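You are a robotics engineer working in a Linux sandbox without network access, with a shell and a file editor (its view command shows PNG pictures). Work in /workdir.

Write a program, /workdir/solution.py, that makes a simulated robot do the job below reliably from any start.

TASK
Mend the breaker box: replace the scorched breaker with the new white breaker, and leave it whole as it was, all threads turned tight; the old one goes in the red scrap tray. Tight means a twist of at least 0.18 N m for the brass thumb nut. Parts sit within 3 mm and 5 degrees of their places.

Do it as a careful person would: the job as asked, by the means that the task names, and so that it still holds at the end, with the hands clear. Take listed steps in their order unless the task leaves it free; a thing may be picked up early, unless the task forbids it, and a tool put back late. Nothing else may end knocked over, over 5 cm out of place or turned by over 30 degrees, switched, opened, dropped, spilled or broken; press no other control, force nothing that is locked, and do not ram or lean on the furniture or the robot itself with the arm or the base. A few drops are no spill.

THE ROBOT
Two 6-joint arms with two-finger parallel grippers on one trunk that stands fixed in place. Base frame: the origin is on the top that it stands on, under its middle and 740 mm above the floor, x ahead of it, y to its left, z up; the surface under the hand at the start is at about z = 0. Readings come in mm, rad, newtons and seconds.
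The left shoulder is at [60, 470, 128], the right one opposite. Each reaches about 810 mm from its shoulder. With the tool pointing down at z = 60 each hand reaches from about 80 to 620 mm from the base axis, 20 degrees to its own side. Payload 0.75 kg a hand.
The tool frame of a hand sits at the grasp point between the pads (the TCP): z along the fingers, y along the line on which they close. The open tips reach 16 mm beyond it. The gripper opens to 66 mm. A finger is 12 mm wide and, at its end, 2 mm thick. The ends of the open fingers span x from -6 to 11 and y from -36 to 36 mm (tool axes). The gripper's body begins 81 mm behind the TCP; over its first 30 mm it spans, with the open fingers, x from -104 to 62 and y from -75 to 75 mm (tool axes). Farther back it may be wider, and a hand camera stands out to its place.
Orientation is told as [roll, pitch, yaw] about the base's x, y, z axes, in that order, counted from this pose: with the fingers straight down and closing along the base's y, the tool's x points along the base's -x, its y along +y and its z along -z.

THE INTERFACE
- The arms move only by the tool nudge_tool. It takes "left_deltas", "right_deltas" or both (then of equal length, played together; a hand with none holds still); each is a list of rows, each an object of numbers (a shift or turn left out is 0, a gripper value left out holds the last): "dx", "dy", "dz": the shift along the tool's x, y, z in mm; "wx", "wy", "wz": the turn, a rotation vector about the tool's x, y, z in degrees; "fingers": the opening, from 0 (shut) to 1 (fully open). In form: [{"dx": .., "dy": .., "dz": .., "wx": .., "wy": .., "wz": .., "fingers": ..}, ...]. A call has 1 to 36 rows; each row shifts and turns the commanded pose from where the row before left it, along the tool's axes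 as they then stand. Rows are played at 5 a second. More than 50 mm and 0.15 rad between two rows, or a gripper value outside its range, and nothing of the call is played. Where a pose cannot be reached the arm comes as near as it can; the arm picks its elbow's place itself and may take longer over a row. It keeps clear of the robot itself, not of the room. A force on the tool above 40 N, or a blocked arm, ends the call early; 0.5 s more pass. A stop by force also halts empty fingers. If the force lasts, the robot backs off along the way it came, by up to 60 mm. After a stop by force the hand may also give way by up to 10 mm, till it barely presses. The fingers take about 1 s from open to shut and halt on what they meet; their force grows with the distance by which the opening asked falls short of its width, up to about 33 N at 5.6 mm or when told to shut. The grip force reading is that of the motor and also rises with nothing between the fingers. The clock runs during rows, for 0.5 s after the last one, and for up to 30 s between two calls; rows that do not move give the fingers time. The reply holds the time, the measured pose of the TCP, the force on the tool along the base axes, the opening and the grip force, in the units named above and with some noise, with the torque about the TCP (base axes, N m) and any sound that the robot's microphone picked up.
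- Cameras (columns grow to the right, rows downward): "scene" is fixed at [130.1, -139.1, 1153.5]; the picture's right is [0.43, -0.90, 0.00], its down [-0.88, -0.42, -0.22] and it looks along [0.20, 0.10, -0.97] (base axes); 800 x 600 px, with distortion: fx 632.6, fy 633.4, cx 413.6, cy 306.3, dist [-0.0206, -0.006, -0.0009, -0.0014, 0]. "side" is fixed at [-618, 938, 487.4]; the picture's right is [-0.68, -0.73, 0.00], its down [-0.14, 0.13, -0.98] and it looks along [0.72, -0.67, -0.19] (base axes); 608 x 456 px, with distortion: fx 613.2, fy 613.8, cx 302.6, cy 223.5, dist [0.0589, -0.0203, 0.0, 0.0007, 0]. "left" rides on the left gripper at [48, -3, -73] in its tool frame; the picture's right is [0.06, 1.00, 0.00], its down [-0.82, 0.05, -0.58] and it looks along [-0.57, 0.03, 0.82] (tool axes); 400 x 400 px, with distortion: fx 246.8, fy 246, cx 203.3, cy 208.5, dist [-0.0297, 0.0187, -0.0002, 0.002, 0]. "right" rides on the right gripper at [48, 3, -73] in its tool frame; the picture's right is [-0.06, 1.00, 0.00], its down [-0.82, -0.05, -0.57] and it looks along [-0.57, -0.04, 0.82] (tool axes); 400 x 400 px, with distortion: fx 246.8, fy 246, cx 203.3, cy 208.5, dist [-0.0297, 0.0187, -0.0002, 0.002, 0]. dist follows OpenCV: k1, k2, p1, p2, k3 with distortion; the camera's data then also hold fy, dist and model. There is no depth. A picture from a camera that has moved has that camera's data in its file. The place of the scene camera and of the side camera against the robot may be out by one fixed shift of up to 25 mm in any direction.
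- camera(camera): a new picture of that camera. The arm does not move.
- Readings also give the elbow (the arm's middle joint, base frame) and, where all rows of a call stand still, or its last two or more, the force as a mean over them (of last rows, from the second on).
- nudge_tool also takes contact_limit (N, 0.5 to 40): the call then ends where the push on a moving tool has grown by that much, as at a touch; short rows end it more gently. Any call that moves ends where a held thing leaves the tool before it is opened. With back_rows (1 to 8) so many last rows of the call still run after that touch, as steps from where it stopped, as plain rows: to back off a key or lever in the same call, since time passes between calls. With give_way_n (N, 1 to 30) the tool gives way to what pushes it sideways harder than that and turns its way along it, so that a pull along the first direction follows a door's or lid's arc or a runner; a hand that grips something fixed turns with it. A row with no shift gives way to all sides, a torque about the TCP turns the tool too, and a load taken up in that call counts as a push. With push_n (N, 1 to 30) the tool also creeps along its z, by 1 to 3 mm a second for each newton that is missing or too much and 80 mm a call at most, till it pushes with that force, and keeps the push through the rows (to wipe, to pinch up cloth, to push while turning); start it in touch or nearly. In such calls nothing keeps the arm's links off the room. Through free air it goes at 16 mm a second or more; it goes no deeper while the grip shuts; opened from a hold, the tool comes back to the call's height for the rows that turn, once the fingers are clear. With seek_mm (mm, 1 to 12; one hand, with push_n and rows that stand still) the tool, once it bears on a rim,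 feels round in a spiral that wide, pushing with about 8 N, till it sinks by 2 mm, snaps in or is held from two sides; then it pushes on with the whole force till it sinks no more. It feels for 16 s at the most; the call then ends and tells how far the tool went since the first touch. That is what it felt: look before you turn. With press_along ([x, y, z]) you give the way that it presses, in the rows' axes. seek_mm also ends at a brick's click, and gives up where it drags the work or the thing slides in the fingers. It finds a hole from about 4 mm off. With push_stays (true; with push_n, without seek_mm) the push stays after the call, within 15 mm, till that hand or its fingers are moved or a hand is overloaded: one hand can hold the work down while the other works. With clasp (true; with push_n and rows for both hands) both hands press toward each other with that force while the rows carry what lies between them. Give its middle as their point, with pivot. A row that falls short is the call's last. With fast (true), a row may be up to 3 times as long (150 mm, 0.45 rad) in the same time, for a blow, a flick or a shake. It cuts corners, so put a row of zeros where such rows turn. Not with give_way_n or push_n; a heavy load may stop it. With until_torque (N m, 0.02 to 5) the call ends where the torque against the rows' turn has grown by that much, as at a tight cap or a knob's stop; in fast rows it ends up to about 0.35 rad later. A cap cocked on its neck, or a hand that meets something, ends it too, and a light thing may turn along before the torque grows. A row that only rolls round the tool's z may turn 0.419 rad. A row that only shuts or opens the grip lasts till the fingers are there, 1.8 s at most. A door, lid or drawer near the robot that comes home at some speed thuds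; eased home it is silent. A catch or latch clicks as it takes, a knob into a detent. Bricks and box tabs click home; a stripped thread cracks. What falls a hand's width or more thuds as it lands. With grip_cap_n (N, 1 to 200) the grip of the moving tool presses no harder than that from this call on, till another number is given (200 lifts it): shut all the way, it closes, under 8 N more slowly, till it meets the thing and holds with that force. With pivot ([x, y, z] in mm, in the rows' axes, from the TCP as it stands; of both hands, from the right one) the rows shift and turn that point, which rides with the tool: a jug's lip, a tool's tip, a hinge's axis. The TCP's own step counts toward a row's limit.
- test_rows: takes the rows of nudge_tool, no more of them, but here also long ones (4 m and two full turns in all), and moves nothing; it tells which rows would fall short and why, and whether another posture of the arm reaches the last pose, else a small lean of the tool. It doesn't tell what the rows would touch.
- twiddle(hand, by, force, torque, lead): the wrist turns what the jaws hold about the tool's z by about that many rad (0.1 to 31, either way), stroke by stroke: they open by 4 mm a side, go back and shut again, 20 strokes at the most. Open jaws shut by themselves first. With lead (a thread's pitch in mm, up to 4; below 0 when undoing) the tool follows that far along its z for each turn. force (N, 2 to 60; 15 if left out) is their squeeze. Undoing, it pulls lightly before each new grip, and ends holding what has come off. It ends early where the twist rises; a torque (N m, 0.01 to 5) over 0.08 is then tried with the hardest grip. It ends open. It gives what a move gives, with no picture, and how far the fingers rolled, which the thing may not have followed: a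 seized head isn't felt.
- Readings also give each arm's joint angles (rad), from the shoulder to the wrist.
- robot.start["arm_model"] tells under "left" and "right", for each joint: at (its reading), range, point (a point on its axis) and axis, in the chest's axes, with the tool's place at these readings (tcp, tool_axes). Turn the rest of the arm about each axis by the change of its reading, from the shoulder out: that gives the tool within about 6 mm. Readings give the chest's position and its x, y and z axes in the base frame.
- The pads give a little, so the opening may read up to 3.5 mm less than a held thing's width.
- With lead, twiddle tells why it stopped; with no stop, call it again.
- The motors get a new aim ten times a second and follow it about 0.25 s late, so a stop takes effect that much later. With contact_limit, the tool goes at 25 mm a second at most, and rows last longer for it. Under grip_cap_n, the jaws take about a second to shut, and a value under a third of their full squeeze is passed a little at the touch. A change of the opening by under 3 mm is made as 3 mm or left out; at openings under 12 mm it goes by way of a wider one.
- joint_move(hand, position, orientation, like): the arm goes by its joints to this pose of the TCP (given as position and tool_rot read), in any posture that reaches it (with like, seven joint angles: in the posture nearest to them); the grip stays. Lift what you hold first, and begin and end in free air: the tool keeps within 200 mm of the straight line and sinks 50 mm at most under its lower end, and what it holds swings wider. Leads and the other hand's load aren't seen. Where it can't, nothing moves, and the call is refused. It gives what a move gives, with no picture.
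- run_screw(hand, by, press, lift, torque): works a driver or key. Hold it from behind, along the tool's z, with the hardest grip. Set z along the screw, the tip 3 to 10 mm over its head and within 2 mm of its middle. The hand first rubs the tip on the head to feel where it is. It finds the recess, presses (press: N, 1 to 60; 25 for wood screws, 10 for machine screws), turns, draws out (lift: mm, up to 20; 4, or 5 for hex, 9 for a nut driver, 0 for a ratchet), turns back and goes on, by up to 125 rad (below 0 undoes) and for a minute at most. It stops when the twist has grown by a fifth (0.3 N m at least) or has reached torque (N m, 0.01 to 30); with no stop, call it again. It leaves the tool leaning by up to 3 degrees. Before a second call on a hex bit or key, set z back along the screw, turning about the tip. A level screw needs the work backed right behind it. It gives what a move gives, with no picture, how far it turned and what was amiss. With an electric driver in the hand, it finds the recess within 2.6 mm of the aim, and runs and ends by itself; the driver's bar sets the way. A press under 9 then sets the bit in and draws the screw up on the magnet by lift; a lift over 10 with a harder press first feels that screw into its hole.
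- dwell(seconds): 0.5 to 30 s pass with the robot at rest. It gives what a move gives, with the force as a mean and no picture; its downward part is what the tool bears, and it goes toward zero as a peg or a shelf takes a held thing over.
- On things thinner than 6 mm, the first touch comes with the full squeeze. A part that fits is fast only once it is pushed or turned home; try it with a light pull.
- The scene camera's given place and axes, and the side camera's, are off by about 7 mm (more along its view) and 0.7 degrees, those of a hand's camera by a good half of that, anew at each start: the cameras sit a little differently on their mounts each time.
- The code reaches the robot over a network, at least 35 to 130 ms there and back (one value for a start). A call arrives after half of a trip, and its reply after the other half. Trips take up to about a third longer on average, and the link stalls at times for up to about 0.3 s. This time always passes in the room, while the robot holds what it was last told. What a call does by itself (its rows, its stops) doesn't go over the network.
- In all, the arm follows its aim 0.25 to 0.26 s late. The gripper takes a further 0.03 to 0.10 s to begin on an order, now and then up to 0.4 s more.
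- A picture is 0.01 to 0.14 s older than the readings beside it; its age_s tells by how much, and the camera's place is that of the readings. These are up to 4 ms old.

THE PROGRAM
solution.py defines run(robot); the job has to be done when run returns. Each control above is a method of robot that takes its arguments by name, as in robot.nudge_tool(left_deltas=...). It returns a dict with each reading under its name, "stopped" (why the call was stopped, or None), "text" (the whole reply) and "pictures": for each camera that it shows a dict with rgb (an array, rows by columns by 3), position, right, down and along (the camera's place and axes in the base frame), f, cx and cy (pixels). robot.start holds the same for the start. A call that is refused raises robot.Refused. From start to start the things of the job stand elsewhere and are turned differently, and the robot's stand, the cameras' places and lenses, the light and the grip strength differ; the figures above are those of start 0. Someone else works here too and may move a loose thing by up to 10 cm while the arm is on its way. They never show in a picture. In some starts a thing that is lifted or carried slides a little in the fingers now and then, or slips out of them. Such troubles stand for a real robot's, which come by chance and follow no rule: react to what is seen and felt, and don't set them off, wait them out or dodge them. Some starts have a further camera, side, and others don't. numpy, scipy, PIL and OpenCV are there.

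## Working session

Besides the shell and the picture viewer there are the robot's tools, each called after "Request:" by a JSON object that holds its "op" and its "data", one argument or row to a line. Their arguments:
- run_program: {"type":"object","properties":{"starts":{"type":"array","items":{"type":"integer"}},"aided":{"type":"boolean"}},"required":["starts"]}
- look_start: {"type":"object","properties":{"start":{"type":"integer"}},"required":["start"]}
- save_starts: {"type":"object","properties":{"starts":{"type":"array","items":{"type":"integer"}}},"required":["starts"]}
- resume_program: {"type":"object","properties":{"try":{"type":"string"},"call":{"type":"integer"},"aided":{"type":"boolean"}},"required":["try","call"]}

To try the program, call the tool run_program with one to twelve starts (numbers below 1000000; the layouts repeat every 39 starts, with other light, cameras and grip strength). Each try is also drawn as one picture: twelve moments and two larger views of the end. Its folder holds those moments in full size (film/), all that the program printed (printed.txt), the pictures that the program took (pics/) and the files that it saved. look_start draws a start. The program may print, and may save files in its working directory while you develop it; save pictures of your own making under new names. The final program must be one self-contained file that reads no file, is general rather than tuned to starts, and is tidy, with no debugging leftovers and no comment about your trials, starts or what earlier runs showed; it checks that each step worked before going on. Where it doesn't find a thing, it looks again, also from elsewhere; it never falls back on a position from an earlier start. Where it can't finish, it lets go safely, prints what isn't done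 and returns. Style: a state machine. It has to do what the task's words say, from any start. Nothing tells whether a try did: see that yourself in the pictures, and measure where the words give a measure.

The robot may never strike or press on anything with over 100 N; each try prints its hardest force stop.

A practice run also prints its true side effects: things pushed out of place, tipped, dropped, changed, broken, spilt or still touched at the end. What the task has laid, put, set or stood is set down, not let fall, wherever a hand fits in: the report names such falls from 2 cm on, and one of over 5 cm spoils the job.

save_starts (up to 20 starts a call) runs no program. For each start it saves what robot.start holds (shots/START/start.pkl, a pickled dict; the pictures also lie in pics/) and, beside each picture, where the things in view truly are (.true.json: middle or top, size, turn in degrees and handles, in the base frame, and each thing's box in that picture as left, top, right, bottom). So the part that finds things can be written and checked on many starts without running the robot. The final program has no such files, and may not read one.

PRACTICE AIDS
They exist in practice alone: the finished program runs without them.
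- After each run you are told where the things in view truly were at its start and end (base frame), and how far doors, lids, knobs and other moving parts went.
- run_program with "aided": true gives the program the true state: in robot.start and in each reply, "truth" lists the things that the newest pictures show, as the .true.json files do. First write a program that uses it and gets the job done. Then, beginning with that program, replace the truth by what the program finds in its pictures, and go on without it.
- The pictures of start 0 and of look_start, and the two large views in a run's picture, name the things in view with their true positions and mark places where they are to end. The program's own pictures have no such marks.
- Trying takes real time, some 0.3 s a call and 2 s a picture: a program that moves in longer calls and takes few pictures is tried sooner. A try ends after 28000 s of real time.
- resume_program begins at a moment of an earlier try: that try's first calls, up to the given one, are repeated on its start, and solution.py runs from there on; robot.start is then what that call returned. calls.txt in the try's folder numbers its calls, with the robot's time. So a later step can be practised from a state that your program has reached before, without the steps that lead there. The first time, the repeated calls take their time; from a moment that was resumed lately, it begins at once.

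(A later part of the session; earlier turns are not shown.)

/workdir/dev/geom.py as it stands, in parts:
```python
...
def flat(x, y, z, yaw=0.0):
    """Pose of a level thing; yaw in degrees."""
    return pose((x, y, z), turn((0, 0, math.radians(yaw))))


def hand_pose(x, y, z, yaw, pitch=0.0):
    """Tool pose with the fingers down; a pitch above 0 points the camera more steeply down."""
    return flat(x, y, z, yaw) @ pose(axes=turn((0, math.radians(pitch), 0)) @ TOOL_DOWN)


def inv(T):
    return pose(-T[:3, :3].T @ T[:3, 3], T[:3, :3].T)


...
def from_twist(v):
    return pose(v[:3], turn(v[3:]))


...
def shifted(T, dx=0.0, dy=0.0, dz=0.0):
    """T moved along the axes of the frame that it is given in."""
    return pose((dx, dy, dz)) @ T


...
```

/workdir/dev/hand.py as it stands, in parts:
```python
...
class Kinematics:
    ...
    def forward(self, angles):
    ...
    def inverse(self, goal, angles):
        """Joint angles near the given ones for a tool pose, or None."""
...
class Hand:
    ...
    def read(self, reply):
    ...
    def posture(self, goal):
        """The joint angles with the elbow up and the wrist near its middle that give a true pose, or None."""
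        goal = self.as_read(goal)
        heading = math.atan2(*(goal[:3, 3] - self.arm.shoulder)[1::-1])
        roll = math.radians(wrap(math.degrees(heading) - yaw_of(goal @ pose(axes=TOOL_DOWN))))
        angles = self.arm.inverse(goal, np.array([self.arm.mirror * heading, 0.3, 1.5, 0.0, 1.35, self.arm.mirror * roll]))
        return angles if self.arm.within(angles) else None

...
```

```bash
cd /workdir; cat > tmp/t.py <<'E'
exec(open('/workdir/dev/dv.py').read()); exec(open('/workdir/dev/hand.py').read())
def data(path,side,a,b):
    log=pickle.load(open(path,'rb'))
    class F: start=log[0]['rep']
    H=Hand(F,side); cmd=H.reading.copy(); out=[]
    for i,l in enumerate(log[:b]):
        if l['name']!='nudge_tool' or side+'_deltas' not in l['kw']: continue
        H.read(l['rep'])
        if l['rep']['stopped'] or 'push_n' in l['kw']: cmd=H.reading.copy(); continue
        for r in l['kw'][side+'_deltas']: cmd=cmd@from_twist(np.r_[[r.get(k,0) for k in('dx','dy','dz')],np.radians([r.get(k,0) for k in('wx','wy','wz')])])
        aim=H.arm.inverse(cmd,H.angles); J=H.arm.forward(H.angles)[1].copy(); J[:3]/=1000
        if i>=a and aim is not None: out.append((aim-H.angles,np.linalg.inv(J.T),H.force,np.array(l['rep'][side+'_wrist_torque']),H.angles))
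    return out
for args in(('runs/011_start2/log.pkl','right',70,200),('runs/006_start7/log.pkl','right',9,30),('runs/006_start7/log.pkl','left',33,60),('runs/008_start2/log.pkl','right',10,300)):
    D=data(*args)
    A=np.vstack([np.c_[M[:3]*lag,M[:3]] for lag,M,F,T,q in D]); y=-np.concatenate([d[2] for d in D])
    p=np.linalg.solve(A.T@A+np.diag([1e-7]*6+[.1]*6),A.T@y); print(len(D),p[:6],p[6:],'res',np.std((A@p-y).reshape(-1,3),0))
    Tq=np.array([-(M@(p[:6]*lag+p[6:]))[3:] for lag,M,F,T,q in D]); Tm=np.array([d[3] for d in D]); print('   torque slope',[np.round(np.polyfit(Tq[:,k],Tm[:,k],1)[0],2) for k in range(3)])
E
python3 tmp/t.py
```

```text
23 [  24.59  117.01   86.62 5918.41   63.64  -36.25] [ 0.15  0.65 -0.68 -0.39  0.17 -0.03] res [1.65 2.59 2.09]
   torque slope [np.float64(0.0), np.float64(0.0), np.float64(-0.05)]
15 [  59.37  142.42   36.36 2203.15  102.3   -10.41] [-0.4   0.36 -0.41 -1.17  0.02  0.51] res [1.75 2.19 1.41]
   torque slope [np.float64(0.02), np.float64(-0.01), np.float64(-0.02)]
16 [  18.91   82.12  136.06  -21.43 -174.72   14.36] [ 11.64   1.18   0.47  -0.04  -0.26 -11.46] res [2.44 4.45 2.23]
   torque slope [np.float64(0.03), np.float64(0.04), np.float64(0.05)]
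220 [  36.84  121.15  127.23 -385.53  -76.77   -1.9 ] [ 0.95  0.53 -0.15  1.42 -0.18 -0.94] res [1.63 2.14 1.49]
   torque slope [np.float64(0.01), np.float64(0.01), np.float64(0.02)]
```

```bash
cd /workdir; cat > dev/lg.py <<'E'
import pickle,sys,numpy as np
np.set_printoptions(precision=1,suppress=True,linewidth=220)
log=pickle.load(open('/workdir/runs/%s/log.pkl'%sys.argv[1],'rb'))
for i in range(int(sys.argv[2]),min(int(sys.argv[3]),len(log))):
    l=log[i]; r=l['rep']
    if l['name']=='camera': print(i,'cam',l['kw']['camera']); continue
    if l['name']!='nudge_tool': print(i,l['name'],l['kw']); continue
    s='left' if 'left_deltas' in l['kw'] else 'right'; d=l['kw'][s+'_deltas']
    print(i,s[0],len(d),np.array([sum(x.get(k,0) for x in d) for k in('dx','dy','dz','wx','wy','wz')]),[round(x['fingers']*66) for x in d if 'fingers' in x] or '',{k:v for k,v in l['kw'].items() if 'deltas' not in k} or '','->',r[s+'_position'],np.degrees(r[s+'_tool_rot']),'F',r[s+'_contact_force'],'tz',r[s+'_wrist_torque'][2],'w',r[s+'_grip_width'],r['time_s'],r['stopped'] or '',
      {k:v for k,v in r.items() if not k.startswith(('left_','right_','chest','text','pictures','truth','stop','time','hardest'))} or '')
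E
python3 dev/lg.py 011_start2 46 58; python3 dev/lg.py 010_start2 202 213
```

```text
46 r 10 [-98.  222.1 -10.8  -1.3   0.    0.2]   -> [258.1, -266.5, 160.7] [  -2.3    0.  -177.7] F [5.3, 5.5, 1.5] tz 0.01 w 38.8 358.5  {"right joints allow a turn about the tool's z of": [5.411, -0.524]}
47 cam right
48 r 7 [  3.2   6.4 109.9  -2.   -2.4   0.7]   -> [259.3, -270.4, 54.6] [  -0.6   -1.6 -177.9] F [1.2, 1.7, 3.8] tz -0.04 w 38.8 360.6  {"right joints allow a turn about the tool's z of": [5.411, -0.524]}
49 cam right
50 r 10 [0. 0. 0. 0. 0. 0.]  {'push_n': 2} -> [259.7, -271.1, 48.6] [  -0.7   -1.5 -177.7] F [-1.6, -1.6, 9.4] tz 0.09 w 38.8 363.2  {"right joints allow a turn about the tool's z of": [5.411, -0.524]}
51 cam right
52 r 3 [0. 0. 0. 0. 0. 0.] [52]  -> [260.0, -270.8, 48.7] [  -0.8   -1.4 -177.8] F [2.3, 1.8, 1.4] tz 0.06 w 51.7 365.5  {"right joints allow a turn about the tool's z of": [5.411, -0.524]}
53 cam right
54 r 1 [  0.4  -2.5 -36.5   0.8   0.9   0.1]   -> [257.6, -272.8, 75.6] [  -0.4   -1.9 -178.1] F [-0.3, -0.5, -5.4] tz 0.01 w 51.7 366.3  {"right joints allow a turn about the tool's z of": [5.411, -0.524]}
55 cam right
56 r 2 [ -3.7  -0.2 -49.8  -0.   -0.2  -0.1]   -> [256.2, -273.1, 124.3] [  -0.4   -1.9 -178.3] F [0.3, -0.5, -5.0] tz 0.0 w 51.7 367.3  {"right joints allow a turn about the tool's z of": [5.411, -0.524]}
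57 cam right
202 r 15 [186.1 219.2   5.   -1.6  -0.    0.4]   -> [61.6, -236.6, 156.8] [ 2.  -1.4 90.9] F [3.6, 18.0, -2.3] tz -0.01 w 9.1 264.7  {"right joints allow a turn about the tool's z of": [2.967, -2.967], 'the right upper arm leant on something, up to 30 N': ''}
203 cam right
204 r 5 [ 4.5  0.7 99.   0.2  1.1 -1.3]   -> [52.7, -240.2, 66.4] [ 1.8 -2.3 93.2] F [-0.2, 0.9, 2.8] tz 0.02 w 9.1 266.3  {"right joints allow a turn about the tool's z of": [3.142, -2.967], 'the right upper arm leant on something, up to 38 N': ''}
205 cam right
206 r 10 [0. 0. 0. 0. 0. 0.]  {'push_n': 3} -> [51.6, -239.8, 57.7] [ 1.8 -2.3 93.3] F [-0.4, 1.6, 4.8] tz 0.03 w 9.1 268.9  {"right joints allow a turn about the tool's z of": [3.142, -2.967]}
207 cam right
208 r 3 [0. 0. 0. 0. 0. 0.] [30]  -> [51.7, -239.9, 57.7] [ 1.8 -2.3 93.3] F [-0.5, -0.1, 0.5] tz 0.0 w 30.0 270.8  {"right joints allow a turn about the tool's z of": [3.142, -2.967]}
209 cam right
210 r 1 [ -2.9   0.9 -33.9   0.1  -0.8  -0.1]   -> [51.1, -242.4, 84.6] [ 1.7 -2.  93.3] F [0.7, -0.5, -4.7] tz -0.04 w 30.0 271.6  {"right joints allow a turn about the tool's z of": [3.142, -2.967]}
211 cam right
212 r 3 [ -2.3   3.5 -99.6   0.    0.2  -0. ]   -> [51.3, -240.6, 141.3] [ 1.7 -1.8 93.2] F [-1.3, 1.8, 2.3] tz -0.02 w 30.0 272.9 stopped in row 3 (right hand): the arm was blocked (upper arm on something outside); the commanded pose is now the measured one {"right joints allow a turn about the tool's z of": [2.967, -2.967], 'the right upper arm leant on something, up to 44 N': ''}
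```

```bash
cd /workdir; cat > tmp/t.py <<'E'
exec(open('/workdir/dev/dv.py').read()); exec(open('/workdir/dev/hand.py').read())
import json
for n in range(39):
    T={}
    for f in glob.glob(f'shots/{n}/pics/*.true.json'):
        d=json.load(open(f))
        for t in (d if isinstance(d,list) else d.get('things',d)): T[t['name']]=t
    b=T.get('new white breaker'); t=T.get('red scrap tray')
    class F: start=pickle.load(open(f'shots/{n}/start.pkl','rb'))
    H=Hand(F,'right')
    if b is None: print(n,'hidden'); continue
    x,y,_=b['centre']; B=flat(x,y,12,b['yaw']+90)
    ok=[[H.posture(shifted(B@hand_pose(0,0,65,yaw),dz=dz)) is not None for dz in(0,40,90)] for yaw in(90,-90)]
    print(n,(x,y),b['yaw']+90,'r %.0f'%math.hypot(x-60,y+470),np.array(ok).astype(int).tolist(),t and (t['centre'][:2],t['yaw']),[k for k in T if not any(w in k for w in('breaker','switch','busbar','nut','tray','leaflet','shirt','tub','board'))])
E
python3 tmp/t.py
```

```text
0 (267.0, -203.0) -73.0 r 338 [[1, 1, 1], [1, 1, 1]] ([428.0, -365.0], -90.0) []
1 (458.0, -241.0) -19.0 r 459 [[1, 1, 1], [1, 1, 1]] ([428.0, -365.0], -90.0) []
2 (360.0, -208.0) -80.0 r 398 [[1, 1, 1], [1, 1, 1]] ([428.0, -365.0], -90.0) []
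3 (464.0, -202.0) 241.0 r 485 [[1, 1, 1], [1, 1, 1]] ([322.0, -268.0], -113.0) []
4 (445.0, -151.0) -57.0 r 500 [[1, 1, 1], [0, 0, 0]] ([422.0, -323.0], -99.0) []
5 (460.0, -156.0) 38.0 r 509 [[1, 1, 1], [1, 1, 1]] ([428.0, -365.0], -90.0) []
6 (444.0, -205.0) 85.0 r 467 [[1, 1, 1], [1, 1, 1]] ([428.0, -365.0], -90.0) []
7 (434.0, -209.0) 159.0 r 456 [[1, 1, 1], [1, 1, 1]] ([428.0, -365.0], -90.0) []
8 (374.0, -250.0) 19.0 r 383 [[1, 1, 1], [1, 1, 1]] ([428.0, -365.0], -90.0) []
9 (343.0, -245.0) 171.0 r 362 [[1, 1, 1], [1, 1, 1]] ([428.0, -365.0], -90.0) []
10 (460.0, -138.0) 72.0 r 520 [[1, 1, 1], [1, 1, 1]] ([428.0, -365.0], -90.0) []
11 (371.0, -235.0) 102.0 r 390 [[1, 1, 1], [1, 1, 1]] ([428.0, -365.0], -90.0) []
12 (464.0, -173.0) 64.0 r 501 [[1, 1, 1], [1, 1, 1]] ([428.0, -365.0], -90.0) []
13 (412.0, -223.0) 161.0 r 430 [[1, 1, 1], [1, 1, 1]] ([428.0, -365.0], -90.0) []
14 (460.0, -132.0) -37.0 r 524 [[1, 1, 1], [1, 1, 1]] ([428.0, -365.0], -90.0) []
15 (456.0, -203.0) 64.0 r 478 [[1, 1, 1], [1, 1, 1]] ([428.0, -365.0], -90.0) []
16 (450.0, -129.0) 219.0 r 518 [[1, 1, 1], [1, 1, 1]] ([428.0, -365.0], -90.0) []
17 (465.0, -121.0) -20.0 r 535 [[1, 1, 1], [1, 1, 1]] ([374.0, -293.0], -10.0) []
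18 (446.0, -188.0) 198.0 r 478 [[1, 1, 1], [1, 1, 1]] ([428.0, -365.0], -90.0) []
19 (294.0, -241.0) 242.0 r 327 [[1, 1, 1], [1, 1, 1]] ([428.0, -365.0], -90.0) []
20 (241.0, -190.0) 19.0 r 333 [[1, 1, 1], [1, 1, 1]] ([428.0, -365.0], -90.0) []
21 (467.0, -87.0) 203.0 r 559 [[1, 1, 0], [1, 1, 0]] ([428.0, -365.0], -90.0) []
22 (302.0, -210.0) 39.0 r 355 [[1, 1, 1], [1, 1, 1]] ([428.0, -365.0], -90.0) []
23 (293.0, -206.0) 58.0 r 352 [[1, 1, 1], [1, 1, 1]] ([428.0, -365.0], -90.0) []
24 (472.0, -223.0) 103.0 r 480 [[1, 1, 1], [1, 1, 1]] ([428.0, -365.0], -90.0) []
25 (328.0, -218.0) -12.0 r 368 [[1, 1, 1], [1, 1, 1]] ([428.0, -365.0], -90.0) []
26 (443.0, -34.0) 91.0 r 580 [[1, 0, 0], [1, 0, 0]] ([371.0, -294.0], -79.0) []
27 (267.0, -205.0) 205.0 r 336 [[1, 1, 1], [1, 1, 1]] ([422.0, -263.0], -166.0) []
28 (277.0, -220.0) 249.0 r 331 [[1, 1, 1], [1, 1, 1]] ([428.0, -365.0], -90.0) []
29 (454.0, -68.0) 155.0 r 563 [[1, 1, 0], [1, 1, 0]] ([309.0, -251.0], -17.0) []
30 (443.0, -154.0) 114.0 r 497 [[1, 1, 1], [1, 1, 1]] ([428.0, -365.0], -90.0) []
31 (384.0, -231.0) 55.0 r 403 [[1, 1, 1], [1, 1, 1]] ([428.0, -365.0], -90.0) []
32 (428.0, -126.0) -77.0 r 504 [[1, 1, 1], [1, 1, 1]] ([428.0, -365.0], -90.0) []
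33 (266.0, -237.0) 174.0 r 311 [[1, 1, 1], [1, 1, 1]] ([397.0, -308.0], -168.0) []
34 (407.0, -213.0) 127.0 r 432 [[0, 0, 0], [1, 1, 1]] ([428.0, -365.0], -90.0) []
35 (460.0, -67.0) 127.0 r 568 [[1, 1, 0], [1, 1, 0]] ([324.0, -267.0], -27.0) []
36 (290.0, -239.0) 235.0 r 326 [[1, 1, 1], [1, 1, 1]] ([428.0, -365.0], -90.0) []
37 (355.0, -226.0) -87.0 r 383 [[1, 1, 1], [1, 1, 1]] ([428.0, -365.0], -90.0) []
38 (476.0, -200.0) 118.0 r 496 [[0, 0, 0], [1, 1, 1]] ([428.0, -365.0], -90.0) []
```

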